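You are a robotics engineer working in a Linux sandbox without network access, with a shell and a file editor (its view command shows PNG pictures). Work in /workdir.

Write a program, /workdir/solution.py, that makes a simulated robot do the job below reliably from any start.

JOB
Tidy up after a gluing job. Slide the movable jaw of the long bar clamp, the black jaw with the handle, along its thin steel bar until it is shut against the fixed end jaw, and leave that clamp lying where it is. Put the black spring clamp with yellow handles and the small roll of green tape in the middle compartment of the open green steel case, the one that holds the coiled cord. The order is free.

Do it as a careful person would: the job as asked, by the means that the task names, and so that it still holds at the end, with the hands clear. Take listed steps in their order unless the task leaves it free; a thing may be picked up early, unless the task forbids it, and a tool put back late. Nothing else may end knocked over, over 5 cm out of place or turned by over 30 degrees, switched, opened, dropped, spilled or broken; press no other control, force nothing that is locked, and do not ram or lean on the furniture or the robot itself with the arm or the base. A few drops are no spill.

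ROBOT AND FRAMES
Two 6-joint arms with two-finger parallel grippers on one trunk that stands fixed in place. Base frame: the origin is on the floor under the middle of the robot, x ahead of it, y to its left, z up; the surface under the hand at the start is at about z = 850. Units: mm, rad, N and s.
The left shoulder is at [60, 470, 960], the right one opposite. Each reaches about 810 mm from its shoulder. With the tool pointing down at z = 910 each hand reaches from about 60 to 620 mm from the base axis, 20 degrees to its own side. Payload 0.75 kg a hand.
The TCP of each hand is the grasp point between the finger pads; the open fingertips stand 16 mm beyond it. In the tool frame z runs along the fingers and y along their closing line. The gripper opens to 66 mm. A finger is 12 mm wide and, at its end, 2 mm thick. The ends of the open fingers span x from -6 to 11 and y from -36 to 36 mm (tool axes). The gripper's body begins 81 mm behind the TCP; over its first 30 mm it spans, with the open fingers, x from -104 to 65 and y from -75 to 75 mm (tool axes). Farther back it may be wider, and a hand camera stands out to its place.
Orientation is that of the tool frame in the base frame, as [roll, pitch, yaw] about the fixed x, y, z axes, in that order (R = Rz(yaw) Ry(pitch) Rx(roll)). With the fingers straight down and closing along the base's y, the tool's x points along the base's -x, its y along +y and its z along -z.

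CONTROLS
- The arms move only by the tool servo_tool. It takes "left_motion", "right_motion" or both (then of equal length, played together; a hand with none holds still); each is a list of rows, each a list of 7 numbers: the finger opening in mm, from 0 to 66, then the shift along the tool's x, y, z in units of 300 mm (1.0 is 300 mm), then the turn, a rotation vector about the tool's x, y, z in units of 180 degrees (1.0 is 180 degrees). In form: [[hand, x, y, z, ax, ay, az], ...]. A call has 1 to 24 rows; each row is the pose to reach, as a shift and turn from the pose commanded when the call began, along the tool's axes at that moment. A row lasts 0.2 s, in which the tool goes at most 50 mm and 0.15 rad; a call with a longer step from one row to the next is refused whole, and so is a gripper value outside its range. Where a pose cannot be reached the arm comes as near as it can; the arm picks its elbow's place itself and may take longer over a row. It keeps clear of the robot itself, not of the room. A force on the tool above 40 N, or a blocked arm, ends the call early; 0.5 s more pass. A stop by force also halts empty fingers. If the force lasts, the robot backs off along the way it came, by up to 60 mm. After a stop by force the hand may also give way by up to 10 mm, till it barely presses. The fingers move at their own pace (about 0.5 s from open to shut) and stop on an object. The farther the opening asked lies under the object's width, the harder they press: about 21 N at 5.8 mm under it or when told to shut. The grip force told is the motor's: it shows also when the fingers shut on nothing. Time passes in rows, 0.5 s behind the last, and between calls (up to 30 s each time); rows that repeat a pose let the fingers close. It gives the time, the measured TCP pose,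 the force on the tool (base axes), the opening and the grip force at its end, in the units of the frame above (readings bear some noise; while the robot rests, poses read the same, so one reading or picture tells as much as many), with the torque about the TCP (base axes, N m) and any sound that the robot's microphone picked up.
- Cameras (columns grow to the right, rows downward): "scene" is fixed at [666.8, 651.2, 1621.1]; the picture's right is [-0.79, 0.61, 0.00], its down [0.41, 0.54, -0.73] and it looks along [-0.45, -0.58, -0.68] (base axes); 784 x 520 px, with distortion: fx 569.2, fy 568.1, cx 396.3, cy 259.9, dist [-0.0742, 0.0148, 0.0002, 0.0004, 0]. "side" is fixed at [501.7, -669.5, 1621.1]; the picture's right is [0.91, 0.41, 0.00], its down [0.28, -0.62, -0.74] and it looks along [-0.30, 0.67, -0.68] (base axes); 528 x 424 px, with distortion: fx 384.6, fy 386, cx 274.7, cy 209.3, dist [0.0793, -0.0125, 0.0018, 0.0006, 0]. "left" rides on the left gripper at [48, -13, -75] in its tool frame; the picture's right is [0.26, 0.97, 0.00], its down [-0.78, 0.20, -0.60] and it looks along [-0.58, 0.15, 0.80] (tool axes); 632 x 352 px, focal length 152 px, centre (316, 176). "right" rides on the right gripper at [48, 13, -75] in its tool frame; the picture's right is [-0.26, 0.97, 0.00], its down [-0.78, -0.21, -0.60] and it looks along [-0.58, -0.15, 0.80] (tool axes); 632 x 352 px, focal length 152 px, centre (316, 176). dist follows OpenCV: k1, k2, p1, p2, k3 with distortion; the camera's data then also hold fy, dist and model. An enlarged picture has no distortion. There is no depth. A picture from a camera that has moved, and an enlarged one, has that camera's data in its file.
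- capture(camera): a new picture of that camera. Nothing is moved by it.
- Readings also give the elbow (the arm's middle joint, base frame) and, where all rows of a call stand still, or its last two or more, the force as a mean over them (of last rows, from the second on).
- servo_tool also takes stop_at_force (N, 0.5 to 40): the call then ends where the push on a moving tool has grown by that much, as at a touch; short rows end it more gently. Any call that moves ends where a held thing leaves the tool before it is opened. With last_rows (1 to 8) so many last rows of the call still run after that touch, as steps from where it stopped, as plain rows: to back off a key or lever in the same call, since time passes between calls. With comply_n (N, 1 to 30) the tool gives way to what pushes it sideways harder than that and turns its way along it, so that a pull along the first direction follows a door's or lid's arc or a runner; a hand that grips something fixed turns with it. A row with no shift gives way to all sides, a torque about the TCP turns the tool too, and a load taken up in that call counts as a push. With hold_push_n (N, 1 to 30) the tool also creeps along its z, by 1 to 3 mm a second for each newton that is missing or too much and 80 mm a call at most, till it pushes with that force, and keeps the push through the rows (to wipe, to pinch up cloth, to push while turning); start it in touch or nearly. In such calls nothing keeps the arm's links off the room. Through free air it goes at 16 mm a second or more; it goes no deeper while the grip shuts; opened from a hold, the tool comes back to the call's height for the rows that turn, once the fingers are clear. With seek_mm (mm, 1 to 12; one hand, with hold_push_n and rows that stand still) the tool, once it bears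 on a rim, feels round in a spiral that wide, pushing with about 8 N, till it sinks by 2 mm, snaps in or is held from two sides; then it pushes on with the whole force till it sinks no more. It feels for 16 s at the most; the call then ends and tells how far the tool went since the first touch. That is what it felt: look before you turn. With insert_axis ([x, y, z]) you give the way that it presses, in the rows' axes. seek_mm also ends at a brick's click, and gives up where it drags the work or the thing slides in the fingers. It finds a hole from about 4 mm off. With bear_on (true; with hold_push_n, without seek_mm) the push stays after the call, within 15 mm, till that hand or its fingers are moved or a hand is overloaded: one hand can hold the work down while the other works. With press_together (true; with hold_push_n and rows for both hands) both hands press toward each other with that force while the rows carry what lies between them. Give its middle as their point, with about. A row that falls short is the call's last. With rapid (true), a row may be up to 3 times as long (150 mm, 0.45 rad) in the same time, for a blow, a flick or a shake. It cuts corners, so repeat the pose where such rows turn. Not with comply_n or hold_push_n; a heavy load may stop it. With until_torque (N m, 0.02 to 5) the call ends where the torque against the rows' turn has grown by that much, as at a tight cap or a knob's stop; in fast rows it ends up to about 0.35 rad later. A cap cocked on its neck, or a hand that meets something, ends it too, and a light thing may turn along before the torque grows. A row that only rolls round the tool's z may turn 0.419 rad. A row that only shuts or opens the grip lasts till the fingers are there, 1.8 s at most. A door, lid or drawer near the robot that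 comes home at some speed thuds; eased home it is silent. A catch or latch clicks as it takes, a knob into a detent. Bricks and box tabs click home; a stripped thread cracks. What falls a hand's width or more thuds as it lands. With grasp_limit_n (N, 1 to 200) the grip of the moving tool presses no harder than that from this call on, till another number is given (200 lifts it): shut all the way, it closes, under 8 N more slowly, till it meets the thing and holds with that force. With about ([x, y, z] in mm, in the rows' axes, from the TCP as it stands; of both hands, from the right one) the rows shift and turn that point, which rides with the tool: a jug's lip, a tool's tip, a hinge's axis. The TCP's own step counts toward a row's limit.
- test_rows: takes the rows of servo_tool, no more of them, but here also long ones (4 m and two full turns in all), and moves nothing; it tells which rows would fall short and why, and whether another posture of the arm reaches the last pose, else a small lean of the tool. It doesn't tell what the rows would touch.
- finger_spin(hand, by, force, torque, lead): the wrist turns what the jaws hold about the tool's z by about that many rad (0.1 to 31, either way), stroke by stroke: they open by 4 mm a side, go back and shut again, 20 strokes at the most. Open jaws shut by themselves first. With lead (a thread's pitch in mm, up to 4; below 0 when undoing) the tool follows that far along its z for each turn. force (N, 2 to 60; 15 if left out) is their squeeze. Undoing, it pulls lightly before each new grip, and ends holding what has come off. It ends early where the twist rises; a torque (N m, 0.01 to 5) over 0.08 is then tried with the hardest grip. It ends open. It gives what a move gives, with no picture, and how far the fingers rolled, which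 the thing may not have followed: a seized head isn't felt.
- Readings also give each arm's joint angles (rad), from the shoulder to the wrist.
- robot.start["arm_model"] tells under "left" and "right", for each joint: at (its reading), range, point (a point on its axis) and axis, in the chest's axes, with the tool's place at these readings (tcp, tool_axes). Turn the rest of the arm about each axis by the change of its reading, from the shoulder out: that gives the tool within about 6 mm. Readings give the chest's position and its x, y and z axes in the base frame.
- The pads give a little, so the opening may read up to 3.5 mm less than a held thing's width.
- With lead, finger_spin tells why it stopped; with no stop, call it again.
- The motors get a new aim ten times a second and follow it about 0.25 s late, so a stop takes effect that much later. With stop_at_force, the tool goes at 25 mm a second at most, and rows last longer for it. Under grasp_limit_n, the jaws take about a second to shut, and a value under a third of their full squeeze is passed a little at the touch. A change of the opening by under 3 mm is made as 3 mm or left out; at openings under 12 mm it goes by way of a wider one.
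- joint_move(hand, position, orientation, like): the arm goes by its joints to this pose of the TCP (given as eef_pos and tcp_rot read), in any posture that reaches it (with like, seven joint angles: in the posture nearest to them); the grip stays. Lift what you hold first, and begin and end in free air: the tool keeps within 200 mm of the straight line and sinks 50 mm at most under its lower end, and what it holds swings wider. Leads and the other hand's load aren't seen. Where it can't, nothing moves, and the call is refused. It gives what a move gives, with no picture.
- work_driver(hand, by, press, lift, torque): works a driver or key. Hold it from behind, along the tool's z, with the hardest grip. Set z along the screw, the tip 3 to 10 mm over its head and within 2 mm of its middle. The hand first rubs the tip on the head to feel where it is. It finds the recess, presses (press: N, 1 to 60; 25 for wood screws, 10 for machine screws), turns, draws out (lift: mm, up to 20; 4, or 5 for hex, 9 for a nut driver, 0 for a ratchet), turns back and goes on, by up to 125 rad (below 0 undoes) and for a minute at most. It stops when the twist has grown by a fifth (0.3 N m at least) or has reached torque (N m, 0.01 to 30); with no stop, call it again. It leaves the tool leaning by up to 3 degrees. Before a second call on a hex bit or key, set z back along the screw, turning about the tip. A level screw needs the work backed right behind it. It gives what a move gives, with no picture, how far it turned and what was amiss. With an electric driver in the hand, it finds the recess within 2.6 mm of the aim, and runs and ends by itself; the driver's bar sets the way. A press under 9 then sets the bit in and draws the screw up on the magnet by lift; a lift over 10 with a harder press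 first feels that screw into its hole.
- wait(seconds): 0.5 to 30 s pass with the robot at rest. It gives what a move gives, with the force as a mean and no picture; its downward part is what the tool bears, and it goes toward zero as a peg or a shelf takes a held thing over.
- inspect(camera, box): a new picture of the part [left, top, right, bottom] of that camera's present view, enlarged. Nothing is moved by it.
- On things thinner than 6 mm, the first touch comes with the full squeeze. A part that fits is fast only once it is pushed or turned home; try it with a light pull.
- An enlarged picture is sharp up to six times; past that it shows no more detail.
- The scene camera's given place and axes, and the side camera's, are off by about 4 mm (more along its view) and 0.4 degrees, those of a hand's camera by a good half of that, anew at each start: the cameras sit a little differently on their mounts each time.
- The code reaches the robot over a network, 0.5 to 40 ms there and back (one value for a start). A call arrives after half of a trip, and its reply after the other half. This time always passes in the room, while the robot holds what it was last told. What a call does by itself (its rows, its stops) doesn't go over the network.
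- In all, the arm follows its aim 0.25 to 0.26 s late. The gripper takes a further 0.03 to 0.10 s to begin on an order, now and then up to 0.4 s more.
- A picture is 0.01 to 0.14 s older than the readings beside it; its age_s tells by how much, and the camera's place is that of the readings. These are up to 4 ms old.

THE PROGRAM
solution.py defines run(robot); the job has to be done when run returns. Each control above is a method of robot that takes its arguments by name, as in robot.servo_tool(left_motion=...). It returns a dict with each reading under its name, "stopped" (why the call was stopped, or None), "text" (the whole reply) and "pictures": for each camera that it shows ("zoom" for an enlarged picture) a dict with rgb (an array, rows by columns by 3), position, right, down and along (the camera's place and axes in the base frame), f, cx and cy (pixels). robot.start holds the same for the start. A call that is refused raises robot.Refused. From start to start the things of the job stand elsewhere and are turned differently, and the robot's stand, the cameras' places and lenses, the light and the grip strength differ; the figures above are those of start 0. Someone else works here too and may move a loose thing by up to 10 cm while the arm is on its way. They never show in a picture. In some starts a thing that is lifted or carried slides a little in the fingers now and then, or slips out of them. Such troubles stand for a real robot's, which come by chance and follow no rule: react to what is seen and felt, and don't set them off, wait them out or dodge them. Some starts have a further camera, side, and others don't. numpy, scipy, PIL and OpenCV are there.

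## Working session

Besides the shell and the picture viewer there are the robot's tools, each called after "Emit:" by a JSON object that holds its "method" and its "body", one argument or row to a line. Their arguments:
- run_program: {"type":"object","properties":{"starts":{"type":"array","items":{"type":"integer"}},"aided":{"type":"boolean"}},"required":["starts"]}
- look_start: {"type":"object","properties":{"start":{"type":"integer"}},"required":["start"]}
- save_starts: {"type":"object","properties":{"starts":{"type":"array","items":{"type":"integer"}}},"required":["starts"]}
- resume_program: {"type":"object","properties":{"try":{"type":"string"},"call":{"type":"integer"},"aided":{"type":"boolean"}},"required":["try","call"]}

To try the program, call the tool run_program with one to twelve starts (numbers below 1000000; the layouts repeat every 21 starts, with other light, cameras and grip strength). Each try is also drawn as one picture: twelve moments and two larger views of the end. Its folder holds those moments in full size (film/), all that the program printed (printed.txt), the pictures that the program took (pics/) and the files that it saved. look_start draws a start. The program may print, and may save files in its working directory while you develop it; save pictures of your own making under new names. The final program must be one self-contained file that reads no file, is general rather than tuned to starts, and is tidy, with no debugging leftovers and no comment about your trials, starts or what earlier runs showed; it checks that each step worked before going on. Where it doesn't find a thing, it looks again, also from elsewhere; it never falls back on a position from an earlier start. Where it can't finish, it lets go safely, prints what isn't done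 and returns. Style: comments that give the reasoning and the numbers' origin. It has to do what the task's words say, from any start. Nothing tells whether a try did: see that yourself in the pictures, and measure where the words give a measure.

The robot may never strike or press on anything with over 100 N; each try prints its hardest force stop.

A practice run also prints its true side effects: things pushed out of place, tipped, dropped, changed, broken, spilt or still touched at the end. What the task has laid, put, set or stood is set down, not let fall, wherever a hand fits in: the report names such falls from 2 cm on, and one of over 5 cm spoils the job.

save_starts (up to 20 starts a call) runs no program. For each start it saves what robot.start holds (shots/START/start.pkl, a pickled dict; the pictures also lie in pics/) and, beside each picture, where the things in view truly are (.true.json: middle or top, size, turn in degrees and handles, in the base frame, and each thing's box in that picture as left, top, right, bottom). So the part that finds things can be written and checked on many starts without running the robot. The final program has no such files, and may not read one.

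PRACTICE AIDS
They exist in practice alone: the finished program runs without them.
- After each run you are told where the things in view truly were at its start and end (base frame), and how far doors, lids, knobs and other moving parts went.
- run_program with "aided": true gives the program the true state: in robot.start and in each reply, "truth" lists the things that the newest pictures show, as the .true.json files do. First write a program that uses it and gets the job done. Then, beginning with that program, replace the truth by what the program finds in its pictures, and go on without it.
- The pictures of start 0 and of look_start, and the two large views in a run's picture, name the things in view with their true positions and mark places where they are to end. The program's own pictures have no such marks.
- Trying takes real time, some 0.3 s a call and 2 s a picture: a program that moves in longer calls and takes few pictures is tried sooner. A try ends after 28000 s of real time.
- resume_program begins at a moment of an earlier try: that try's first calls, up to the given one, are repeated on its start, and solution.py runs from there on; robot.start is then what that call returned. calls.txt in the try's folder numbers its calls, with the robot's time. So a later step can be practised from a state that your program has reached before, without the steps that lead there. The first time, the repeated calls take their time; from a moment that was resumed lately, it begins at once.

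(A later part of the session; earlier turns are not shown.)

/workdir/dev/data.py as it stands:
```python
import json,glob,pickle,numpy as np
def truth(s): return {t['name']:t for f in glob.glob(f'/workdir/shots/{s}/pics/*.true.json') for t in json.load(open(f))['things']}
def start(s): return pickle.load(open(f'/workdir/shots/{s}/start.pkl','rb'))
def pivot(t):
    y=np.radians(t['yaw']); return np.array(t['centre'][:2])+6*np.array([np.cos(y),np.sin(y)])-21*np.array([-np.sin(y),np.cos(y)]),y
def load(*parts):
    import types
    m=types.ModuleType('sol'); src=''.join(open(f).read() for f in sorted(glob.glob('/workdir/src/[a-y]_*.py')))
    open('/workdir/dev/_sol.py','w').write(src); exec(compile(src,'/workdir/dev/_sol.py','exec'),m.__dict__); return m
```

```bash
cd /workdir && cat src/b_see.py
```

```text
# ---------------------------------------------------------------------------------- pictures

def flat_grid(region, z, step):
    x, y = np.meshgrid(np.arange(region[0], region[1], step), np.arange(region[2], region[3], step),
                       indexing="ij")
    return np.dstack([x, y, np.full(x.shape, z)]).astype(float)


def around(point, radius):
    """The part of the workspace within a square about a point."""
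    return (int(np.clip(point[0] - radius, WORKSPACE[0], WORKSPACE[1] - 100)),
            int(np.clip(point[0] + radius, WORKSPACE[0] + 100, WORKSPACE[1])),
            int(np.clip(point[1] - radius, WORKSPACE[2], WORKSPACE[3] - 100)),
            int(np.clip(point[1] + radius, WORKSPACE[2] + 100, WORKSPACE[3])))


def sample(image, pixels):
    """The image's values at a two-dimensional array of pixels; 0 outside it."""
    pixels = pixels.astype(np.float32)
    return cv2.remap(image, pixels[..., 0], pixels[..., 1], cv2.INTER_LINEAR)


def fill(canvas, pixels, value):
    """Paints the convex hull of some pixels, to a sixteenth of a pixel."""
    corners = np.round(np.clip(pixels, -3e4, 3e4) * 16).astype(np.int32)
    cv2.fillConvexPoly(canvas, cv2.convexHull(corners), value, shift=4)


def summit(values):
    return np.unravel_index(values.argmax(), values.shape)


class View:
    """A picture with its camera's place, and a mask of the pixels that nothing known covers."""

    def __init__(self, picture):
        self.rgb = picture["rgb"]
        self.position = np.array(picture["position"], float)
        self.axes = np.array([picture[name] for name in ("right", "down", "along")], float)
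        self.focal = np.array([picture["f"], picture.get("fy", picture["f"])])
        self.centre = np.array([picture["cx"], picture["cy"]]) - 0.5     # as an array index
        self.dist = picture.get("dist")
        self.free = np.ones(self.rgb.shape[:2], np.float32)
        self.log = np.log(self.rgb.astype(np.float32) + 8)      # the 8 tames the grain in the dark
        self._colours = {}

    def project(self, points):
        local = (np.asarray(points, float) - self.position) @ self.axes.T
        depth = np.maximum(local[..., 2], 1.0)
        x, y = local[..., 0] / depth, local[..., 1] / depth
        if self.dist is not None:
            k1, k2, p1, p2, k3 = self.dist
            r2 = np.minimum(x * x + y * y, 1.5)     # the lens model folds back far outside the picture
            gain = 1 + r2 * (k1 + r2 * (k2 + r2 * k3))
            x, y = (x * gain + 2 * p1 * x * y + p2 * (r2 + 2 * x * x),
                    y * gain + p1 * (r2 + 2 * y * y) + 2 * p2 * x * y)
        return np.stack([x, y], -1) * self.focal + self.centre

    def shift(self, rotation, offset):
        """Turns the camera about its own place, and moves it."""
        self.axes = self.axes @ rotation.T
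        self.position = self.position + offset

    def colour(self, name):
        """Per pixel, from -1 (surely not) to 1 (surely) this colour; 0 where it is hidden.

        Ratios of channels don't change with the brightness.  Each limit lies midway between the
        colour and its nearest rival, as the cameras render them.  In logs, green over red is 0.2
        to 0.55 on the tape, 0.1 to 0.45 on the lid and below -0.1 on the bench.  That plus green
        over blue is about 0.55 on yellow plastic and up to 0.25 on wood, cork and sawdust.
        """
        if name not in self._colours:
            red, green, blue = np.moveaxis(self.log, 2, 0)
            if name == "green":
                value = np.minimum(green - red - 0.06, green - blue - 0.08) / 0.1
            elif name == "hole":        # of the tape, which tells it from a green sponge
                value = -self.colour("green")
            elif name == "yellow":
                value = np.minimum.reduce([(2 * green - red - blue - 0.33) / 0.12,
                                           (red - green + 0.12) / 0.08, (green - np.log(62)) / 0.25])
            elif name == "black":
                value = np.minimum((0.55 - self.redness()) / 0.25, (red - green + 0.2) / 0.08)
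            else:
                value = np.minimum(self.redness() - 0.5, 2.1 - self.redness()) / 0.25      # bare bench
            self._colours[name] = (np.clip(value, -1, 1) * self.free).astype(np.float32)
        return self._colours[name]

    def redness(self):
        """Red less green, in counts, as a share of the bench's: under 0.5 on black plastic, whether
        it mirrors the bench or gleams, and over 2 on wood and cork.  What is brighter than the
        bench's own sheen (1.7 times its median) is first dimmed to that."""
        pixels = self.project(flat_grid(WORKSPACE, BENCH, 8))
        seen = sample(self.rgb, pixels)[sample(self.free, pixels) > 0.99].astype(float)
        brown = seen[seen[:, 0] > 1.12 * seen[:, 1] + 1]
        usual = np.median(brown, axis=0) if len(brown) else (100, 78)
        red, green, _ = np.moveaxis(cv2.GaussianBlur(self.rgb.astype(np.float32), (0, 0), 0.7), 2, 0)
        return (red - green) / (usual[0] - usual[1]) / np.maximum(green / (1.7 * usual[1]), 1)

    def hide(self, solids):
        """Marks what these convex solids cover as unknown."""
        covered = np.zeros(self.free.shape, np.uint8)
        for points in solids:
            if ((points - self.position) @ self.axes[2]).max() > 1:
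                fill(covered, self.project(points), 1)
        self.free = self.free * (1 - cv2.dilate(covered, np.ones((5, 5), np.uint8)))
        self._colours = {}
        return self

    def contrast(self, pixels, across):
        """From 0 to 1, how strongly the picture changes from one side of each pixel to the other."""
        if "smooth" not in self._colours:
            self._colours["smooth"] = cv2.GaussianBlur(self.log, (0, 0), 0.8)
        smooth = self._colours["smooth"]
        step = sample(smooth, pixels + across) - sample(smooth, pixels - across)
        seen = np.minimum(sample(self.free, pixels + across), sample(self.free, pixels - across))
        return np.tanh(np.linalg.norm(step, axis=-1)) * (seen > 0.99)


class BenchMap:
    """The grain of the bench top at 1 px a mm, by which a hand's camera finds its own place."""

    PATCH = 18          # half the side of a matched patch: a few of the bench's blotches

    def __init__(self):
        self.grid = flat_grid(WORKSPACE, BENCH, 1.0)
        self.grain = np.zeros(self.grid.shape[:2], np.float32)
        self.focal = np.zeros(self.grid.shape[:2])      # of the sharpest view so far; 0 if unseen

    def add(self, view):
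        grain, seen = self.flatten(view, self.grid)
        better = (cv2.erode(seen.astype(np.uint8), np.ones((5, 5), np.uint8)) > 0) & (view.focal[0] >= self.focal)
        self.grain[better], self.focal[better] = grain[better], view.focal[0]

    @staticmethod
    def flatten(view, grid):
        """The details of 1 to 7 mm: shading and gloss, which differ between cameras, are coarser."""
        pixels = view.project(grid)
        sight = view.position - grid
        distance = np.linalg.norm(sight, axis=2)
        warm = sample(view.log[..., 0] - view.log[..., 1], pixels)
        seen = ((sample(view.free, pixels) > 0.99) & (cv2.blur(warm, (5, 5)) > 0.05)
                & (sight[..., 2] > 0.33 * distance) & (distance < 3.5 * view.focal[0]))
        grey, weight = sample(view.log.mean(2), pixels), seen.astype(np.float32)

        def blurred(sigma):
            return (cv2.GaussianBlur(grey * weight, (0, 0), sigma)
                    / np.maximum(cv2.GaussianBlur(weight, (0, 0), sigma), 1e-3))

        return np.tanh((blurred(1.2) - blurred(7)) / 0.08) * weight, seen

    def matches(self, view, reach):
        """Pairs of bench points: where the view puts a patch, and where the map has it."""
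        depth = (view.position[2] - BENCH) / max(-view.axes[2, 2], 0.7)
        x0, x1, y0, y1 = around(view.position + depth * view.axes[2], 380)
        window = np.s_[x0 - WORKSPACE[0]:x1 - WORKSPACE[0], y0 - WORKSPACE[2]:y1 - WORKSPACE[2]]
        grid, known, reference = self.grid[window], self.focal[window] > 0, self.grain[window]
        grain, seen = self.flatten(view, grid)
        half, rim = self.PATCH, self.PATCH + reach
        cover = cv2.blur((seen & known).astype(np.float32), (2 * half + 1, 2 * half + 1))
        spots = np.argwhere(cover[rim:-rim:10, rim:-rim:10] > 0.8) * 10 + rim
        pairs = []
        for i, j in spots[::1 + len(spots) // 350]:
            likeness = cv2.matchTemplate(reference[i - rim:i + rim + 1, j - rim:j + rim + 1],
                                         grain[i - half:i + half + 1, j - half:j + half + 1],
                                         cv2.TM_CCOEFF_NORMED)
            a, b = summit(likeness)
            if likeness[a, b] > 0.4 and 0 < min(a, b) and max(a, b) < 2 * reach:
                fine = [0.5 * (low - high) / (low - 2 * top + high - 1e-9)      # a parabola's tip
                        for low, top, high in (likeness[a - 1:a + 2, b], likeness[a, b - 1:b + 2])]
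                pairs.append([grid[i, j], grid[i, j] + [a - reach + fine[0], b - reach + fine[1], 0]])
        return np.array(pairs).reshape(-1, 2, 3)

    def align(self, view, angle_doubt, place_doubt, least_spread=0.0):
        """Moves the view's camera to where it truly is.  Returns the turn and shift, or None.

        The doubts are how far it may be off; they hold it where the bench says too little.  The
        spread is the angle over which the matched patches lie about their middle.
        """
        start = view.position, view.axes
        change = np.zeros(6)
        first_reach = int(min(16 + 0.13 * (start[0][2] - BENCH), 45))       # 16 mm and 7 degrees
        for reach, slack in ((first_reach, 3.5), (8, 1.8), (4, 1.2)):
            pairs = self.matches(view, reach)
            if len(pairs) >= 20:
                _, agree = cv2.findHomography(pairs[:, 0, :2], pairs[:, 1, :2], cv2.RANSAC, slack)
                pairs = pairs[agree.ravel() > 0]
            if len(pairs) < 20:
                break
            rays = (pairs[:, 0] - view.position) @ turn(change[:3])

            def misfit(trial):
                sight, eye = rays @ turn(trial[:3]).T, start[0] + trial[3:]
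                miss = eye + sight * (BENCH - eye[2]) / sight[:, 2:] - pairs[:, 1]
                # Neighbouring patches overlap and err alike, so each counts for a third only.
                return np.r_[miss[:, :2].ravel() / 3, trial[:3] / angle_doubt, trial[3:] / place_doubt]

            change = least_squares(misfit, change, loss="soft_l1", x_scale=[0.01] * 3 + [1] * 3).x
            view.position, view.axes = start
            view.shift(turn(change[:3]), change[3:])
        else:
            spread = length((rays / np.linalg.norm(rays, axis=1, keepdims=True)).std(0))
            if spread > least_spread and length(change[:3]) < 0.2 and length(change[3:]) < 30:
                return turn(change[:3]), change[3:]
        view.position, view.axes = start
        return None


# ------------------------------------------------------------------------------------ things
# Each thing is a list of convex parts (corner points, colour), measured from enlarged pictures.

def tape_parts():
    """62 mm across and 19 high; the green begins outside the card core, 19 mm from the axis."""
    return [(disc(31, 0, 19), "green"), (disc(19, 19), "hole")]


def spring_parts():
    """Origin at the pivot, x toward the nose; yellow are the nose's pads and the two handles."""
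    parts = [(box(u, u + 11, -8, 8, 2, 22), "yellow") for u in (47, 58)]
    for side in (-1, 1):
        bends = [(58, 11 * side), (40, 18.5 * side), (0, 21 * side), (-36, 28 * side), (-74, 35 * side)]
        parts += [(rod(a, b, 13, 1, 23), "black") for a, b in zip(bends, bends[1:])]
        grip = [(-37, 36 * side), (-74, 39 * side), (-82, 39 * side)]
        parts += [(rod(a, b, 12, 1, 23), "yellow") for a, b in zip(grip, grip[1:])]
    return parts


# The bar clamp: origin where the bar's middle line leaves the fixed jaw, y along the bar, both jaws
# reaching out toward -x.  The gap is the way that the movable jaw's pad has still to go.
JAW_BACK, JAW_TOP = 38, 27          # from the pad's face to the movable jaw's back; the jaws' height
BAR_END, BAR_WIDTH, BAR_TOP = 400, 19, 17


def jaw_outlines(gap):
    return (-82, 10, -27, 0), (-75, 16, gap + 9, gap + JAW_BACK)


def clamp_parts(gap):
    """The fixed jaw, the movable jaw and the two lengths of its handle."""
    handle = [(17, gap + 29), (34, gap + 46), (39, gap + 112)]
    return ([(box(*outline, 0, JAW_TOP), "black") for outline in jaw_outlines(gap)]
            + [(rod(a, b, 15, 6, 22), "black") for a, b in zip(handle, handle[1:])])


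def clamp_edges(gap):
    """The long edges of the bar, in halves, and the rims of the jaws' top faces."""
    edges = [((x, y, BAR_TOP), (x, y + BAR_END / 2, BAR_TOP))
             for x in (-BAR_WIDTH / 2, BAR_WIDTH / 2) for y in (0, BAR_END / 2)]
    for x0, x1, y0, y1 in np.add(jaw_outlines(gap), (1, -1, 1, -1)):      # they are rounded off
        corners = [(x, y, JAW_TOP) for x, y in ((x0, y0), (x1, y0), (x1, y1), (x0, y1))]
        edges += zip(corners, corners[1:] + corners[:1])
    return edges


def draw(view, parts, place, colours, margin=0):
    """Draws a thing as the view would show it, each colour as its number from 1 on.
    Returns the window of the picture around it, and the drawing in that window."""
    solids = [place.to_base(points) for points, _ in parts]
    outlines = [view.project(points) for points in solids]
    size, every = np.array(view.free.shape[::-1]), np.vstack(outlines)
    low = np.clip(np.floor(every.min(0)) - margin, 0, size - 1).astype(int)
    high = np.clip(np.ceil(every.max(0)) + margin + 1, low + 1, size).astype(int)
    drawing = np.zeros((high - low)[::-1], np.uint8)
    for k in np.argsort([-length(points.mean(0) - view.position) for points in solids]):
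        colour = parts[k][1]
        fill(drawing, outlines[k] - low, colours.index(colour) + 1 if colour in colours else 0)
    return np.s_[low[1]:high[1], low[0]:high[0]], drawing


def evidence(view, parts, place, colour):
    """The sum, over the pixels that a thing's parts of one colour would cover, of how surely they have it."""
    window, drawing = draw(view, parts, place, [colour])
    return view.colour(colour)[window][drawing > 0].sum()


Sighting = namedtuple("Sighting", "place match share")


def judge(view, parts, place, colours):
    """The match is 1 where a thing's outline is full of its colours and the 12 mm around have none
    of the first, and about 0 for anything else.  The share is how much of it is in sight."""
    margin = int(np.clip(12 * view.focal[0] / length(place.origin - view.position), 3, 60))
    window, drawing = draw(view, parts, place, colours, margin)
    free, inside = view.free[window], drawing == 1

    def amount(colour, zone):
        return (view.colour(colour)[window][zone].sum() / max(free[zone].sum(), 1) + 1) / 2

    halo = (cv2.dilate(inside.astype(np.uint8), np.ones((2 * margin + 1,) * 2, np.uint8)) > 0) & ~inside
    match = min(amount(name, drawing == k + 1) for k, name in enumerate(colours)) - amount(colours[0], halo)
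    share = np.mean([sample(view.free, view.project(place.to_base(points[None]))).mean()
                     for points, colour in parts if colour == colours[0]])
    return Sighting(place, match, share)


def edge_contrast(view, edges, place):
    """The mean contrast along some straight edges of a thing at this place."""
    ends = np.array(edges, float)
    along = np.linspace(0.02, 0.98, 50)[None, :, None]
    pixels = view.project(place.to_base(ends[:, :1] + along * (ends[:, 1:] - ends[:, :1])))
    run = np.gradient(pixels, axis=1)
    across = run[..., ::-1] * [-1, 1] / np.maximum(np.linalg.norm(run, axis=2, keepdims=True), 1e-6)
    # An edge of steel shows as a bright line or as a step: either has a flank on one side.
    return float(np.mean([view.contrast(pixels + side * 0.8 * across, across) for side in (-1, 1)]))


def climb(score, place, steps):
    """Betters a place by trying each of its named fields up and down, in ever finer steps."""
    best = score(place)
    for scale in (1, 0.5, 0.25, 0.12):
        for _ in range(10):
            before = best
            for name, step in steps.items():
                for sign in (1, -1):
                    trial = place._replace(**{name: getattr(place, name) + sign * step * scale})
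                    value = score(trial)
                    if value > best:
                        place, best = trial, value
                        break
            if best == before:
                break
    return place


def stencil(parts, colour, yaw, step):
    """A filter for a flattened view: the mean over the parts of one colour, less that around them."""
    shapes = [(points @ spin(yaw).T, name) for points, name in parts if name in (colour, "hole")]
    half = int((max(np.linalg.norm(points[:, :2], axis=1).max() for points, _ in shapes) + 24) / step)
    body = np.zeros((2 * half + 1, 2 * half + 1), np.uint8)
    for points, name in shapes:
        fill(body, points[:, 1::-1] / step + half, int(name == colour))
    distance = cv2.distanceTransform(1 - body, cv2.DIST_L2, 3) * step
    ring = (distance > 8) & (distance < 22)         # a slanting view smears a thing by some 8 mm
    return (body / body.sum() - ring / ring.sum()).astype(np.float32)


def respond(view, pixels, parts, colour, yaws, step):
    """For each yaw and each point of a flat grid, how much it looks as if these parts lay there."""
    flat = (sample(view.colour(colour), pixels) + sample(view.free, pixels)) / 2
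    return np.array([cv2.filter2D(flat, -1, stencil(parts, colour, yaw, step), borderType=cv2.BORDER_CONSTANT)
                     for yaw in yaws])


def best_guesses(responses, grid, yaws, count, apart):
    """The highest points of a stack of filter responses (one per yaw), well apart from each other."""
    top, guesses = responses.max(0), []
    for _ in range(count):
        i, j = summit(top)
        k = responses[:, i, j].argmax()
        guesses.append((top[i, j], Place(*grid[i, j, :2], yaws[k])))
        top[np.linalg.norm(grid - grid[i, j], axis=2) < apart] = -np.inf
    return guesses


def best_of(sightings, least_match, least_share):
    good = [s for s in sightings if s.match > least_match and s.share > least_share]
    return max(good, key=lambda s: s.match * s.share, default=None)


def fit_loose(view, thing, guess):
    """Shadows pass for black, so only the bright colour tells just where the thing lies.  What that
    leaves open stays as guessed: each millimetre away from the guess costs a hundredth of the fit."""
    corners = np.vstack([points for points, _ in thing.parts])
    pixels = np.count_nonzero(draw(view, thing.parts, guess, thing.colours[:1])[1])

    def fit(trial):
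        away = np.linalg.norm(trial.to_base(corners) - guess.to_base(corners), axis=1).mean()
        return evidence(view, thing.parts, trial, thing.colours[0]) - 0.01 * pixels * away

    return climb(fit, guess, {"x": 4, "y": 4} if thing.round else {"x": 4, "y": 4, "yaw": 0.06})


def follow_loose(view, thing, guess):
    """Finds a thing again close to where it should be, for which a glimpse of its colour will do."""
    return best_of([judge(view, thing.parts, fit_loose(view, thing, guess), thing.colours[:1])], 0.5, 0.15)


def find_loose(view, thing, region=WORKSPACE, z=BENCH):
    """Looks for the tape or the spring clamp lying flat at height z.  Returns a Sighting or None."""
    step = 3.0
    grid = flat_grid(region, z + 16, step)
    pixels = view.project(grid)
    yaws = [0.0] if thing.round else np.radians(np.arange(0, 360, 6))
    responses = sum(respond(view, pixels, thing.parts, name, yaws, step) / (k + 1)
                    for k, name in enumerate(thing.colours))
    sightings = [judge(view, thing.parts, fit_loose(view, thing, guess._replace(z=z)), thing.colours)
                 for response, guess in best_guesses(responses, grid, yaws, 4, 30) if response > 0.2]
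    return best_of(sightings, 0.55, 0.45)


def fit_clamp(view, place):
    """Its black brings the clamp within some millimetres, shadows and all; its edges do the rest."""
    place = climb(lambda trial: evidence(view, clamp_parts(trial.gap), trial, "black"), place,
                  {"x": 4, "y": 4, "yaw": 0.02, "gap": 4})
    bars = [Place(*place.to_base([aside, 0, 0])[:2], place.yaw + swing)
            for aside in np.arange(-12, 13, 1.5) for swing in np.radians(np.arange(-4, 4.1, 0.33))]
    yaw = max(bars, key=lambda bar: edge_contrast(view, clamp_edges(0)[:4], bar)).yaw
    place = climb(lambda trial: evidence(view, clamp_parts(trial.gap), trial, "black"),
                  place._replace(yaw=yaw), {"x": 2, "y": 2, "gap": 2})

    def sharpness(trial):
        return edge_contrast(view, clamp_edges(trial.gap), trial)

    trials = [Place(*place.to_base([aside, fixed, 0])[:2], yaw, place.gap + movable - fixed)
              for aside, fixed, movable in itertools.product(np.arange(-8, 9, 2), repeat=3)]
    place = climb(sharpness, max(trials, key=sharpness), {"x": 1, "y": 1, "yaw": 0.005, "gap": 1})
    _, blackness, share = judge(view, clamp_parts(place.gap), place, ["black"])
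    return Sighting(place, blackness + sharpness(place), share)


def follow_clamp(view, guess):
    """Finds the bar clamp again close to where it lay, its jaw anywhere; the handle may be hidden."""
    guess = max((guess._replace(gap=gap) for gap in range(0, 330, 6)),
                key=lambda trial: evidence(view, clamp_parts(trial.gap), trial, "black"))
    return best_of([fit_clamp(view, guess)], 0.87, 0.3)


def find_clamp(view):
    """Looks for the bar clamp: first for the movable jaw with its handle and the bar through it,
    then along the bar for the fixed jaw.  It lies on bare bench, unlike the black things in cases."""
    step = 4.0
    grid = flat_grid(WORKSPACE, BENCH + 16, step)
    yaws = np.radians(np.arange(0, 360, 5))
    slider = clamp_parts(0.0)[1:] + [(box(-7, 7, -30, 150, 11, BAR_TOP), "black")]
    responses = respond(view, view.project(grid), slider, "black", yaws, step)
    sightings = []
    for _, guess in best_guesses(responses, grid, yaws, 10, 30):
        guess = climb(lambda trial: evidence(view, slider, trial, "black"), guess,
                      {"x": 4, "y": 4, "yaw": 0.04})
        ends = [Place(*guess.to_base([0, -gap, 0])[:2], guess.yaw, gap) for gap in range(0, 330, 6)]
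        end = best_of([judge(view, clamp_parts(0.0)[:1], place, ["black"]) for place in ends], 0.25, 0.6)
        if end:
            pixels = view.project(end.place.to_base(flat_grid((-60, 60, 0, BAR_END), 0, 6)))
            if sample(view.colour("black"), pixels).sum() < 0:
                sightings.append(fit_clamp(view, end.place))
    return best_of([s for s in sightings if s.place.gap > -10], 0.87, 0.8)


# The case: origin under its middle, x toward the hinge, y along it toward the charger.
CASE_X, CASE_Y, CASE_TOP = 143, 199, 93
LID_EDGE = np.array([CASE_X + 146, 0, CASE_TOP + 243])      # 284 mm deep, opened by 121 degrees
CASE_EDGES = ([((x, -CASE_Y, CASE_TOP), (x, CASE_Y, CASE_TOP)) for x in (-CASE_X, CASE_X)]
              + [((-CASE_X, y, CASE_TOP), (CASE_X, y, CASE_TOP)) for y in (-CASE_Y, CASE_Y)]
              + [((-100, -85, 64), (45, -85, 64)), ((63, -70, 62), (63, 85, 62))])     # dividers


def case_screens(place):
    """What of the case can hide things on the bench: its lid, and its walls from their height up."""
    lid = [[x, y, z] for x, _, z in ((CASE_X, 0, CASE_TOP), LID_EDGE) for y in (-CASE_Y, CASE_Y)]
    return [place.to_base(box(-CASE_X, CASE_X, -CASE_Y, CASE_Y, 30, CASE_TOP)), place.to_base(lid)]


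def case_colours(view, place):
    """How green its lid is, and how little of the bench's brown shows within its rim."""
    u, v = np.meshgrid(np.linspace(0.05, 0.95, 14), np.linspace(-0.95, 0.95, 20))
    hinge = np.array([CASE_X, 0, CASE_TOP])
    sideways = v[..., None] * [0, CASE_Y, 0]
    lid = view.project(place.to_base(hinge + u[..., None] * (LID_EDGE - hinge) + sideways))
    top = view.project(place.to_base(hinge - u[..., None] * [2 * CASE_X, 0, 0] + sideways))
    brown = np.clip((view.log[..., 0] - view.log[..., 1] - 0.12) / 0.06, 0, 1)
    return float(sample(view.colour("green"), lid).mean()), float(sample(brown, top).mean())


def find_case(view):
    """Looks for a rim of the case's size; the green lid tells it from other cases, and its back."""
    step = 4.0
    region = np.add(WORKSPACE, (-100, 0, -100, 100))
    grid = flat_grid(region, BENCH + CASE_TOP, step)
    pixels = view.project(grid)
    yaws = np.radians(np.arange(0, 180, 2))
    flanks = []
    for yaw in yaws:
        across = view.project(grid + heading(yaw)) - pixels
        across /= np.maximum(np.linalg.norm(across, axis=2, keepdims=True), 1e-6)
        flanks.append(cv2.blur(view.contrast(pixels, across), (2, 2)))
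    half, responses = int(np.hypot(CASE_X, CASE_Y) / step) + 2, []
    for k, yaw in enumerate(yaws):
        response = 0
        for edges, flank in ((CASE_EDGES[:2], flanks[k]), (CASE_EDGES[2:4], flanks[k - len(yaws) // 2])):
            lines = np.zeros((2 * half + 1, 2 * half + 1), np.float32)
            for edge in edges:
                fill(lines, (np.array(edge) @ spin(yaw).T)[:, 1::-1] / step + half, 1.0)
            response += cv2.filter2D(flank, -1, lines / lines.sum(), borderType=cv2.BORDER_CONSTANT)
        responses.append(response)

    def merit(place):
        green, brown = case_colours(view, place)
        return edge_contrast(view, CASE_EDGES, place) + 0.2 * green - 0.3 * brown

    guesses = [guess._replace(yaw=wrap(guess.yaw + flip)) for flip in (0, np.pi)
               for _, guess in best_guesses(np.array(responses), grid, yaws, 120, 14)]
    guesses = sorted(guesses, key=merit, reverse=True)[:12]
    steps = {"x": 4, "y": 4, "yaw": 0.02}
    place = max((climb(lambda trial: edge_contrast(view, CASE_EDGES, trial), g, steps) for g in guesses), key=merit)
    return best_of([Sighting(place, merit(place), 1.0)], 0.4, 0)
```

```bash
cd /workdir && cat src/d_plan.py; cat dev/t_casefix.py; cat dev/t_spread.py; cat dev/hv.py
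```

```text
# ---------------------------------------------------------------------------------- planning

Block = namedtuple("Block", "origin axes low high")

# Unknown things on the bench (a cork block, a sponge, tools) stand up to 35 mm high.
ODDMENTS = Block(np.zeros(3), np.eye(3), np.array([-2e3, -2e3, 0]), np.array([2e3, 2e3, BENCH + 35]))

# The middle compartment in the case's frame: x from and to, y from and to; its floor is 4 mm up.
BAY, BAY_FLOOR = (-140, 61, -83, 87), 4
BAY_MIDDLE = np.array([(BAY[0] + BAY[1]) / 2, (BAY[2] + BAY[3]) / 2, 32])      # at half the dividers' height


def blocks_of(place, solids):
    return [Block(place.origin, spin(place.yaw), points.min(0), points.max(0)) for points in solids]


def case_blocks(place):
    """The walls, the carrying handle, what lies around the middle compartment, and the lid."""
    x0, x1, y0, y1 = BAY
    solids = [box(side * CASE_X, side * (CASE_X - 3), -CASE_Y, CASE_Y, 0, CASE_TOP) for side in (-1, 1)]
    solids += [box(-CASE_X, CASE_X, side * CASE_Y, side * (CASE_Y - 3), 0, CASE_TOP) for side in (-1, 1)]
    solids += [box(x0 - 45, x0, -70, 70, 0, 70), box(x0, CASE_X, -CASE_Y, y0, 0, 65),
               box(x1, CASE_X, y0, y1, 0, 65), box(x0, CASE_X, y1, CASE_Y, 0, 80)]
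    hinge = np.array([CASE_X, 0, CASE_TOP])
    span = LID_EDGE - hinge
    lid = Block(place.to_base(hinge), spin(place.yaw) @ turn([0, -np.arctan2(span[2], span[0]), 0]),
                np.array([0, -CASE_Y, -5]), np.array([length(span), CASE_Y, 20]))
    return blocks_of(place, solids) + [lid]


def clamp_blocks(place):
    bar = box(-BAR_WIDTH / 2, BAR_WIDTH / 2, 0, BAR_END, 0, BAR_TOP)
    return blocks_of(place, [points for points, _ in clamp_parts(place.gap)] + [bar])


def hand_blocks(pose, opening):
    return [Block(pose.position, pose.axes, points.min(0), points.max(0))
            for points in finger_solids(opening) + PALM]


def clearance(points, blocks):
    """The least distance from any of the points to any of the blocks; 0 if one is inside."""
    least = np.inf
    for origin, axes, low, high in blocks:
        local = (points - origin) @ axes
        least = min(least, ((local - np.clip(local, low, high)) ** 2).sum(1).min())
    return np.sqrt(least)


HOVER = 33              # above a grip the fingertips pass 10 mm over the tallest thing of the job


class Grip(namedtuple("Grip", "pose opening width risk", defaults=(0.0,))):
    """A hand's pose in a thing's own frame, the opening that it comes and goes with, the width that
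    it should feel, and an extra cost if the thing may tilt in it."""

    def at(self, place, above=0.0):
        """The hand's pose on the thing at this place, or on its way there."""
        return Pose(place.to_base(self.pose.position), spin(place.yaw) @ self.pose.axes).drawn_out(above)

    def taken(self, place, pose):
        """The grip as it is, with the thing at this place and the hand at that pose."""
        return self._replace(pose=Pose(place.to_local(pose.position), spin(-place.yaw) @ pose.axes))

    def place(self, pose):
        """Where the thing is with the hand at this pose."""
        yaw = pose.yaw - self.pose.yaw
        x, y, z = pose.position - spin(yaw) @ self.pose.position
        return Place(x, y, yaw, z=z)


def grips_at(spot, closing, opening, width, pitches, rolls, height=4):
    """Grips with the middle of the pads over a spot, closing along the given heading, either way
    round.  They pitch about the closing line and roll across it.  Shut on the thing, the fingertips
    are on average at the given height, unless the lower one would then be under 4 mm."""
    grips, tips = [], np.vstack(finger_solids(width))
    tips = tips[tips[:, 2] > 0]
    for yaw, pitch, roll in itertools.product(closing + np.array([-0.5, 0.5]) * np.pi, pitches, rolls):
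        axes = pointing(yaw, roll * heading(closing - np.pi / 2) + pitch * heading(closing))
        position, depths = np.append(spot, 0.0) - axes @ PADS, tips @ axes[2]
        position[2] = max(height - depths.mean(), 4 - depths.min())
        grips.append(Grip(Pose(position, axes), opening, width))
    return grips


def tape_grips():
    """By the wall, one finger in the 30 mm hole: that leaves room to roll but hardly to pitch.  The
    finger widens upward, so it goes only 11 mm in, lest the roll hang on it afterwards."""
    return [grip for angle in np.radians(np.arange(0, 360, 20))
            for grip in grips_at(23 * heading(angle)[:2], angle, 34, 16, (-0.15, 0, 0.15),
                                 np.arange(-0.5, 0.51, 0.1), height=8)]


def spring_grips():
    """Across both legs by the pivot, where they are parallel and a squeeze doesn't open them.  A hand
    that leans over the handles, which spread, grips nearer the nose.  Where none of that can be
    reached, one leg will do; that lets the hand roll as well, but the clamp then tilts with it."""
    grips = [grip for pitch in np.arange(-0.8, 0.81, 0.1)
             for grip in grips_at((10 + 18 * max(-pitch, 0), 0), np.pi / 2, WIDE, 54, [pitch], (-0.12, 0, 0.12))]
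    for side, roll in itertools.product((-1, 1), np.linspace(-0.5, 0.5, 7)):
        on_leg = grips_at((-22, 25 * side), np.pi / 2 - 0.19 * side, 32, 16, np.arange(-0.8, 0.81, 0.2), [roll])
        grips += [grip._replace(risk=0.4 + 0.6 * abs(roll)) for grip in on_leg]
    return grips


# A berth is a place in the case's frame, about a cord's thickness or two above the floor.  The clamp
# lies along the compartment's right side with its nose beside the plug, and the tape left of it.
Loose = namedtuple("Loose", "name parts colours round grips berths")
SPRING = Loose("spring clamp", spring_parts(), ["yellow", "black"], False, spring_grips(),
               [Place(-51, -23, 0.1, z=BAY_FLOOR + 8)])
TAPE = Loose("tape", tape_parts(), ["green", "hole"], True, tape_grips(),
             [Place(-33, 46, yaw, z=BAY_FLOOR + 10) for yaw in np.radians(np.arange(0, 360, 20))])


def body_of(thing):
    return np.vstack([points for points, _ in thing.parts])


def awkwardness(arm, grip, place, blocks):
    """What a grip at a place costs, in radians of lean; infinite out of reach or with under 5 mm of room."""
    poses = [grip.at(place), grip.at(place, HOVER)]
    if not all(arm.reaches(pose) for pose in poses):
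        return np.inf
    local = hand_points(grip.opening)
    points = np.vstack([pose.to_base(local) for pose in poses])
    palm = poses[0].to_base(local[local[:, 2] < -30])
    room = min(clearance(points, blocks), palm[:, 2].min() - BENCH - 10)
    if room < 5:
        return np.inf
    return length(grip.pose.lean) + 0.03 * abs(arm.roll(poses[0])) + 0.6 * max(1 - room / 25, 0)


def cheapest(choices, cost, bound):
    """The choice of least cost, or None.  The bound of a choice is a quick floor under its cost."""
    best, least = None, np.inf
    for floor, k in sorted((bound(choice), k) for k, choice in enumerate(choices)):
        if floor >= least:
            break
        value = cost(choices[k])
        if value < least:
            best, least = choices[k], value
    return best
from hv import *
import sys
ims=[]
for run in sys.argv[1:]:
    L=open(f'runs/{run}/log.txt').read().split('\n')
    b=benchmap(run); c=logged(run,'find_case')
    for i,l in enumerate(L):
        if l.startswith('look') and '* missing' in L[i+1] and 'fix=True' in l:
            k=int(l.split()[2][1:]); v=hview(run,k)
            pairs=b.matches(v,4); 
            im=gam(v.rgb,.7).copy()
            for p in v.project(pairs[:,1]): cv2.circle(im,tuple(int(x) for x in p),2,(0,255,255),-1)
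            for e in m.CASE_EDGES:
                q=v.project(c.to_base(np.linspace(*np.array(e,float),20))); cv2.polylines(im,[np.round(q).astype(np.int32)],False,(255,0,255),1)
            cv2.putText(im,f'{run} {len(pairs)} '+l[l.index(' d '):l.index(']')+1],(4,16),0,.5,(255,255,0),1); ims.append(im); break
mont(ims,2,'dev/tmp.png',1)
from hv import *
import sys
from multiprocessing import Pool
def one(run):
    L=open(f'runs/{run}/log.txt').read().split('\n'); out=[]
    b=m.BenchMap(); c=logged(run,'find_case')
    for p in pics(run,'scene')[2:3]+pics(run,'zoom'): b.add(m.View(pic(p)).hide(m.case_screens(c)))
    for i,l in enumerate(L):
        if l.startswith('look') and 'fix=True' in l:
            k=int(l.split()[2][1:]); v=hview(run,k); pairs=b.matches(v,4)
            if len(pairs)<5: continue
            rays=pairs[:,0]-v.position; rays/=np.linalg.norm(rays,axis=1,keepdims=True)
            s=np.linalg.svd(rays-rays.mean(0),compute_uv=False)/np.sqrt(len(rays))
            kind='case' if '* missing' in L[i+1] else 'loose' if 'follow_loose' in L[i+1] else 'clamp' if 'follow_clamp' in L[i+1] else 'settle'
            d=np.linalg.norm(np.array(re.findall(r'\[([^\]]*)\]',l)[0].split(),float))
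            out.append((kind,len(pairs),s[0],s[1],d,run,k))
    return out
R=sum(Pool(8).map(one,[r[5:] for r in sorted(glob.glob('runs/01[345]*'))]),[])
for kind in ('case','loose','clamp','settle'):
    r=np.array([x[1:5] for x in R if x[0]==kind]); print(kind,len(r)); 
    for j,n in enumerate(('n','s0','s1','d')): print('  ',n,np.round(np.percentile(r[:,j],[0,2,10,50,90,100]),3).tolist())
print([(x[0],x[1],round(x[2],2),round(x[3],2),round(x[4]),x[5][-6:],x[6]) for x in R if x[0]!='case' and x[3]<0.12])
print([(x[1],round(x[2],2),round(x[3],2),round(x[4])) for x in R if x[0]=='case' and x[4]>9])
from data import *; from vis import *
m=load(); np.set_printoptions(precision=1,suppress=True,linewidth=200)
def mkview(d):
    v=m.View(dict(rgb=d['rgb'],position=d['position'],right=d['axes'][0],down=d['axes'][1],along=d['axes'][2],f=d['focal'][0],cx=d['centre'][0]+.5,cy=d['centre'][1]+.5)); v.free=d['free'].astype(np.float32); return v
_c={}
def views(run):
    if run not in _c: _c[run]=pickle.load(open(f'/workdir/runs/{run}/views.pkl','rb'))
    return _c[run]
def hview(run,k): return mkview(views(run)[k])
def outline(v,parts,place,im=None,col=(255,0,255)):
    im=gam(v.rgb,.7).copy() if im is None else im
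    for pts,c in parts:
        h=cv2.convexHull(np.round(np.clip(v.project(place.to_base(pts)),-3000,3000)).astype(np.int32)); cv2.polylines(im,[h],True,col if c!='black' else (0,255,255),1)
    return im
def cmap(v,c):
    x=v.colour(c); return np.dstack([np.clip(x,0,1)*255,np.clip(x,0,1)*255,np.clip(-x,0,1)*120]).astype(np.uint8)
def P(x,y,a=0,g=0,z=850): return m.Place(x,y,np.radians(a),g,z)
import re,os
from PIL import Image
def logfix(run,k):
    for l in open(f'/workdir/runs/{run}/log.txt'):
        if l.startswith('look') and l.split()[2]==f'#{k}':
            a=re.findall(r'\[([^\[\]]*)\]',l); return np.array(a[2].split(),float),np.radians(np.array(a[3].split(),float))
def logged(run,name,n=0):
    L=[l for l in open(f'/workdir/runs/{run}/log.txt') if name in l and 'P(' in l]
    a=re.search(r'P\(([-\d.]+),([-\d.]+),([-\d.]+)d,g([-\d.]+)',L[n].split('->')[-1]); return P(*map(float,a.groups()))
def pic(path):
    d=json.load(open(path[:-4]+'.json')); d['rgb']=np.array(Image.open(path).convert('RGB')); return d
def pics(run,cam): return sorted(glob.glob(f'/workdir/runs/{run}/pics/*_{cam}.png'))
def benchmap(run):
    b=m.BenchMap(); c=logged(run,'find_case')
    for p in pics(run,'scene')[2:3]+pics(run,'zoom')[:2]: b.add(m.View(pic(p)).hide(m.case_screens(c)))
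    return b
```

```bash
cd /workdir && for d in runs/016_*; do echo == $d; grep -B0 -A1 "^look" $d/log.txt | grep -B1 "\* missing" | grep look | cut -c1-150; done; python3 dev/t_casefix.py 016_start217
```

```text
== runs/016_start217
look l #3 fix=True d [-3.2 20.1 17.5] [-0.4  1.   0.3] off [-18.   26.3  18.7] tw [-2.   1.5  4.2]
look l #18 fix=True d [-0.3 -6.7 -2.4] [ 0.5 -0.   0.3] off [-18.3  19.6  16.3] tw [-1.5  1.5  4.6]
look l #21 fix=True d [-1.3 -6.2 -0.2] [ 0.7 -0.4 -0.1] off [-19.6  13.4  16.1] tw [-0.8  1.1  4.4]
look l #25 fix=False d [0. 0. 0.] [0. 0. 0.] off [-19.6  13.4  16.1] tw [-0.9  1.1  4.4]
== runs/016_start230
look l #3 fix=False d [0. 0. 0.] [0. 0. 0.] off [  3.  -18.4  -2.3] tw [-1.6 -3.1 -1.9]
look l #10 fix=False d [0. 0. 0.] [0. 0. 0.] off [  2.7 -17.7  -1.8] tw [-1.2 -2.6 -2.3]
== runs/016_start251
look l #3 fix=False d [0. 0. 0.] [0. 0. 0.] off [-8.2 -1.1  0.2] tw [-1.7 -3.2 -1.6]
look l #10 fix=False d [0. 0. 0.] [0. 0. 0.] off [-7.   1.5 -0.3] tw [-1.7 -3.2 -1.6]
== runs/016_start269
look l #3 fix=False d [0. 0. 0.] [0. 0. 0.] off [-1.4  1.4 -0.3] tw [ 0.9 -2.2 -4.1]
look l #10 fix=False d [0. 0. 0.] [0. 0. 0.] off [-1.6  0.9  1.7] tw [ 1.5 -1.9 -4.4]
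== runs/016_start272
look l #2 fix=False d [0. 0. 0.] [0. 0. 0.] off [ 3.1 -7.2 -1. ] tw [-1.3 -3.2 -1.9]
look l #6 fix=False d [0. 0. 0.] [0. 0. 0.] off [ 4.2 -5.6  1.7] tw [-1.2 -3.3 -1.9]
look l #13 fix=False d [0. 0. 0.] [0. 0. 0.] off [ 4.2 -5.3 -0.2] tw [-1.1 -2.5 -2.2]
== runs/016_start297
look l #3 fix=False d [0. 0. 0.] [0. 0. 0.] off [ -9.8 -10.9   3.2] tw [-1.5  0.1  5.3]
look l #9 fix=False d [0. 0. 0.] [0. 0. 0.] off [-7.4 -9.3  2.5] tw [-1.8  0.2  5. ]
look l #12 fix=False d [0. 0. 0.] [0. 0. 0.] off [-7.4 -9.   2.9] tw [-1.8  0.2  5.1]
look l #16 fix=False d [0. 0. 0.] [0. 0. 0.] off [-8.  -9.3  2.5] tw [-1.8  0.1  5.2]
== runs/016_start301
look l #3 fix=True d [-2.   1.2  4. ] [-0.3  0.1  0.2] off [10.6  0.5  4.5] tw [-1.8  0.2  3.5]
look l #9 fix=False d [0. 0. 0.] [0. 0. 0.] off [10.6  0.5  4.5] tw [-1.8  0.2  3.5]
look l #13 fix=True d [-1.  -1.5 -1.6] [ 0.3 -0.5 -1.5] off [ 9.5 -1.   2.8] tw [-1.5 -0.2  2. ]
== runs/016_start302
look l #3 fix=True d [-2.3  2.2  1.9] [-0.3 -0.1  1.1] off [-10.6   1.6  -1.9] tw [ 1.5 -1.4  1.4]
look l #10 fix=False d [0. 0. 0.] [0. 0. 0.] off [-10.6   1.6  -1.9] tw [ 1.5 -1.4  1.4]
== runs/016_start303
look l #3 fix=True d [-2.2  7.5  3.9] [0.9 0.  0.8] off [4.  1.9 6.9] tw [ 1.8 -2.1  1. ]
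look l #12 fix=False d [0. 0. 0.] [0. 0. 0.] off [4.  1.9 6.9] tw [ 1.7 -2.2  1. ]
== runs/016_start306
look l #2 fix=True d [-4.1  4.9  2.1] [0.3 0.2 0.8] off [1.2 4.3 1.4] tw [3.6 0.6 0.5]
look l #9 fix=True d [ 0.2 -1.4  0.4] [ 0.3 -0.2 -0.2] off [1.4 2.9 1.9] tw [3.9 0.3 0.3]
look l #17 fix=True d [0.1 0.6 3.5] [ 0.3  0.1 -0.1] off [1.5 3.5 5.4] tw [4.2 0.3 0.2]
== runs/016_start310
look l #3 fix=True d [-3.9  3.1  5.4] [0.1 0.4 0.5] off [-3.1 16.2  5.9] tw [ 0.9  2.5 -2. ]
look l #6 fix=False d [0. 0. 0.] [0. 0. 0.] off [-3.1 16.2  5.9] tw [ 0.9  2.5 -2. ]
look l #13 fix=True d [-0.2 -1.8 -0.2] [ 0.2 -0.3 -0. ] off [-3.3 14.4  5.7] tw [ 1.1  2.2 -2.1]
== runs/016_start311
look l #5 fix=True d [ 0.2  3.9 -8.9] [-0.7 -0.7  1.2] off [ -3.9  -2.7 -11.1] tw [-0.2 -2.2 -3.4]
look l #12 fix=False d [0. 0. 0.] [0. 0. 0.] off [ -3.9  -2.7 -11.1] tw [-0.3 -2.2 -3.4]
```

```bash
cd /workdir && for s in 217 301 297 310 272; do echo == $s; grep -n -E "plan|PRINT|grip [lr] 0|  ! |left the tool" runs/016_start$s/log.txt | cut -c1-210; done
```

```text
== 217
8:  * plan tape -> left G([[-20.8 -10.2  26. ] yaw -70 lean [ 0. -0.]] o34 w16) P(357.3,402.8,340.3d,g0.0,z864) 2.4s
20:grip l 0.0 -> 13.3 32.7 [[279.6 -25.7 874.4] yaw -70 lean [0.2 0.3]]
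49:  * plan spring clamp -> right G([[-25.5  25.7  23.9] yaw -11 lean [ -6.5 -33.8]] o32 w16) P(410.0,50.0,95.7d,g0.0,z850) 2.0s
69:grip r 0.0 -> 15.3 33.2 [[510.3  29.7 873.5] yaw 45 lean [ 23.8 -24.5]]
92:  * plan spring clamp -> left G([[ 7.5  0.  22. ] yaw 180 lean [-0. -0.]] o66 w54) P(339.6,333.8,6.0d,g0.0,z862) 0.0s
109:grip l 0.0 -> 56.1 33.0 [[408.8  59.  871.7] yaw -83 lean [-0.  -0.2]]
127:  ! put the spring clamp met something on its way down
149:PRINT Setback: the spring clamp met something on its way down.
151:  * plan spring clamp -> left G([[ 7.5  0.  22. ] yaw 180 lean [-0. -0.]] o66 w54) P(339.6,333.8,6.0d,g0.0,z862) 0.0s
166:grip l 0.0 -> 55.8 33.3 [[408.8  59.1 872.1] yaw -81 lean [-0.3 -0. ]]
184:  ! put the spring clamp met something on its way down
204:PRINT Setback: the spring clamp met something on its way down.
206:  * plan spring clamp -> left G([[ 7.5  0.  22. ] yaw 180 lean [-0. -0.]] o66 w54) P(339.6,333.8,6.0d,g0.0,z862) 0.0s
218:grip l 0.0 -> 56.1 32.9 [[410.   60.4 871.6] yaw -80 lean [0.1 0.2]]
221:mv l t=182.8 by [  0.   0. 120.] to [[410.   60.4 991.6] yaw -80 lean [-6. -5.]] err [ -0.3   3.1 -29.4] 3.1d F [ 4.3 -5.7  1.7] w 0.0 q7 -0.60 st 571 stopped in row 5 (left hand): the held thing left the t
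222:  ! put the left hand was stopped, as the held thing left the tool
223:PRINT Setback: the left hand was stopped, as the held thing left the tool.
235:  * plan spring clamp -> left G([[ 7.5  0.  22. ] yaw 180 lean [-0. -0.]] o66 w54) P(339.6,333.8,6.0d,g0.0,z862) 0.1s
248:grip l 0.0 -> 56.1 33.1 [[405.4  68.9 873.4] yaw -80 lean [-0.  0.]]
251:mv l t=206.1 by [  0.   0. 120.] to [[405.4  68.9 993.4] yaw -80 lean [-4.3 -3.7]] err [ -0.5   1.  -29.5] 3.1d F [ 2.9 -4.1  1.7] w 0.0 q7 -0.60 st 571 stopped in row 5 (left hand): the held thing left the
252:  ! put the left hand was stopped, as the held thing left the tool
253:PRINT Setback: the left hand was stopped, as the held thing left the tool.
265:  * plan spring clamp -> left G([[13.3  1.2 26.3] yaw 0 lean [-6.9 -5.7]] o66 w54) P(339.6,333.8,6.0d,g0.0,z862) 0.1s
278:grip l 0.0 -> 55.8 32.8 [[397.6  83.9 876. ] yaw 102 lean [ 6.9 -5.7]]
322:grip l 0.0 -> 17.7 32.4 [[328.6 -91.8 869.1] yaw -89 lean [-28.3   0.1]]
== 301
8:  * plan tape -> left G([[-23.   -2.5  26. ] yaw -90 lean [-0. -0.]] o34 w16) P(393.6,390.9,-0.7d,g0.0,z864) 1.4s
20:grip l 0.0 -> 13.7 33.2 [[304.5 -23.8 874. ] yaw -90 lean [0.  0.1]]
49:  * plan spring clamp -> left G([[-25.4  30.4  25.5] yaw 169 lean [-30.3  -5.8]] o32 w16) P(410.0,30.0,56.1d,g0.0,z850) 1.8s
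63:grip l 0.0 -> 16.0 33.0 [[534.1  27.8 875.9] yaw -137 lean [-13.  -28.1]]
87:  * plan spring clamp -> left G([[ 7.5  0.  22. ] yaw 180 lean [-0. -0.]] o66 w54) P(374.7,322.2,5.0d,g0.0,z862) 0.0s
101:grip l 0.0 -> 55.9 33.3 [[411.8  44.4 872.9] yaw -120 lean [-0.2 -0.2]]
104:mv l t=89.5 by [  0.   0. 120.] to [[411.8  44.4 992.9] yaw -120 lean [-4.6 -3.8]] err [ -0.3  -0.  -29.2] 3.1d F [ 3.9 -5.8  2.7] w 0.0 q7 -1.24 st 573 stopped in row 5 (left hand): the held thing left the
105:  ! put the left hand was stopped, as the held thing left the tool
106:PRINT Setback: the left hand was stopped, as the held thing left the tool.
118:  * plan spring clamp -> left G([[ 7.5  0.  22. ] yaw 180 lean [-0. -0.]] o66 w54) P(374.7,322.2,5.0d,g0.0,z862) 0.1s
130:grip l 0.0 -> 55.9 33.2 [[411.8  50.  872.6] yaw -121 lean [ 0.3 -0.1]]
176:grip l 0.0 -> 17.6 32.8 [[354.1 -95.8 874.3] yaw -90 lean [-28.7  -0.1]]
== 297
9:  * plan tape -> left G([[ -1.7 -24.1  25.9] yaw -10 lean [ 5.6 -1. ]] o34 w16) P(371.0,389.7,0.6d,g0.0,z864) 2.1s
21:grip l 0.0 -> 13.2 26.8 [[296.3  57.4 875.5] yaw -10 lean [ 5.3 -1.2]]
50:  * plan spring clamp -> left G([[-22.5  25.1  23.4] yaw 169 lean [ 2.2 11.3]] o32 w16) P(390.0,10.0,131.7d,g0.0,z850) 1.8s
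63:grip l 0.0 -> 15.3 26.6 [[458.9  48.7 870.4] yaw -40 lean [-7.3 -8.6]]
84:  * plan spring clamp -> left G([[ 7.5  0.  22. ] yaw 180 lean [-0. -0.]] o66 w54) P(353.7,320.5,6.3d,g0.0,z862) 0.0s
97:grip l 0.0 -> 56.0 27.2 [[383.3  14.8 871. ] yaw -48 lean [-0.4  0.1]]
100:mv l t=82.4 by [  0.   0. 120.] to [[383.3  14.8 991. ] yaw -48 lean [-6.9 -4.6]] err [ -1.7   0.4 -32.8] 3.2d F [ 2.2 -2.4  1.4] w 0.0 q7 0.00 st 572 stopped in row 5 (left hand): the held thing left the t
101:  ! put the left hand was stopped, as the held thing left the tool
102:PRINT Setback: the left hand was stopped, as the held thing left the tool.
114:  * plan spring clamp -> left G([[ 7.5  0.  22. ] yaw 180 lean [-0. -0.]] o66 w54) P(353.7,320.5,6.3d,g0.0,z862) 0.0s
125:grip l 0.0 -> 55.9 27.2 [[377.8  20.2 871.9] yaw -48 lean [0.  0.2]]
128:mv l t=103.1 by [  0.   0. 120.] to [[377.8  20.2 991.9] yaw -48 lean [-5.6 -3.8]] err [  1.6   0.9 -29.5] 2.9d F [ 3.9 -5.2  3.6] w 0.0 q7 0.02 st 572 stopped in row 5 (left hand): the held thing left the 
129:  ! put the left hand was stopped, as the held thing left the tool
130:PRINT Setback: the left hand was stopped, as the held thing left the tool.
142:  * plan spring clamp -> left G([[ 7.5  0.  22. ] yaw 180 lean [-0. -0.]] o66 w54) P(353.7,320.5,6.3d,g0.0,z862) 0.1s
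157:grip l 0.0 -> 55.8 26.5 [[365.8  33.7 873.7] yaw -44 lean [0.4 0.3]]
203:grip l 0.0 -> 17.7 26.7 [[ 337.3 -114.8  873.2] yaw -90 lean [-34.   -0.3]]
== 310
7:  * plan tape -> left G([[-16.  -16.7  26. ] yaw -50 lean [ 0. -0.]] o34 w16) P(376.1,401.6,319.9d,g0.0,z864) 2.8s
19:grip l 0.0 -> 13.5 33.2 [[341.7  14.8 873.6] yaw -50 lean [0.  0.1]]
47:  * plan spring clamp -> left G([[16.4 -1.2 27.4] yaw 0 lean [  6.9 -28.6]] o66 w54) P(390.0,50.0,346.4d,g0.0,z850) 2.1s
61:grip l 0.0 -> 54.9 32.7 [[531.4  12.  878.3] yaw -53 lean [-18.9 -22.9]]
64:mv l t=59.7 by [ 0.  0. 75.] to [[531.4  12.  953.3] yaw -53 lean [-21.3 -25.3]] err [ -1.    1.7 -32.2] 2.9d F [-5.5  6.2 -1.5] w 0.0 q7 -0.05 st 572 stopped in row 3 (left hand): the held thing left the to
65:  ! put the left hand was stopped, as the held thing left the tool
66:PRINT Setback: the left hand was stopped, as the held thing left the tool.
77:  * plan spring clamp -> left G([[-23.6 -25.3  24.1] yaw 11 lean [  4.3 -22.5]] o32 w16) P(410.0,50.0,366.9d,g0.0,z850) 2.0s
89:grip l 0.0 -> 15.0 32.7 [[497.7  32.9 872.5] yaw -42 lean [-15.4 -17.3]]
110:  * plan spring clamp -> left G([[12.5  0.  22. ] yaw 0 lean [-0. -0.]] o66 w54) P(357.9,332.7,5.6d,g0.0,z862) 0.0s
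124:grip l 0.0 -> 56.1 33.2 [[426.8  50.5 872.9] yaw 5 lean [-0.   0.1]]
166:grip l 0.0 -> 17.7 33.4 [[344.6 -88.6 868. ] yaw 90 lean [-23.  -0.]]
== 272
7:  * plan tape -> left G([[ -9.3 -21.2  26. ] yaw -30 lean [ 0. -0.]] o34 w16) P(433.2,448.8,300.4d,g0.0,z864) 2.7s
17:  ! pick the tape isn't where it was
18:PRINT Setback: the tape isn't where it was.
30:  * plan tape -> left G([[-20.7  14.1  25.6] yaw -130 lean [-7.4 -8.8]] o34 w16) P(433.2,448.8,120.4d,g0.0,z864) 0.9s
42:grip l 0.0 -> 13.9 32.7 [[451.9  47.  874.1] yaw -130 lean [-7.2 -8.9]]
71:  * plan spring clamp -> left G([[-25.5 -25.7  23.9] yaw 11 lean [  6.5 -33.8]] o32 w16) P(450.0,90.0,0.0d,g0.0,z850) 1.9s
84:grip l 0.0 -> 15.3 33.0 [[571.3 105.6 872.8] yaw 11 lean [  6.8 -33.7]]
106:  * plan spring clamp -> left G([[12.5  0.  22. ] yaw 0 lean [-0. -0.]] o66 w54) P(415.7,379.6,6.1d,g0.0,z862) 0.0s
120:grip l 0.0 -> 56.4 33.0 [[462.   89.1 869.8] yaw -1 lean [0.2 0.2]]
159:  ! measure the bar clamp isn't where it was
160:PRINT Setback: the bar clamp isn't where it was.
182:grip l 0.0 -> 17.7 32.5 [[401.5 -46.1 871.8] yaw -90 lean [-22.6   0.3]]
```

```bash
cd /workdir && python3 dev/t_casefix.py 016_start217 016_start301 016_start303 016_start311
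```

```text
(no output)
```

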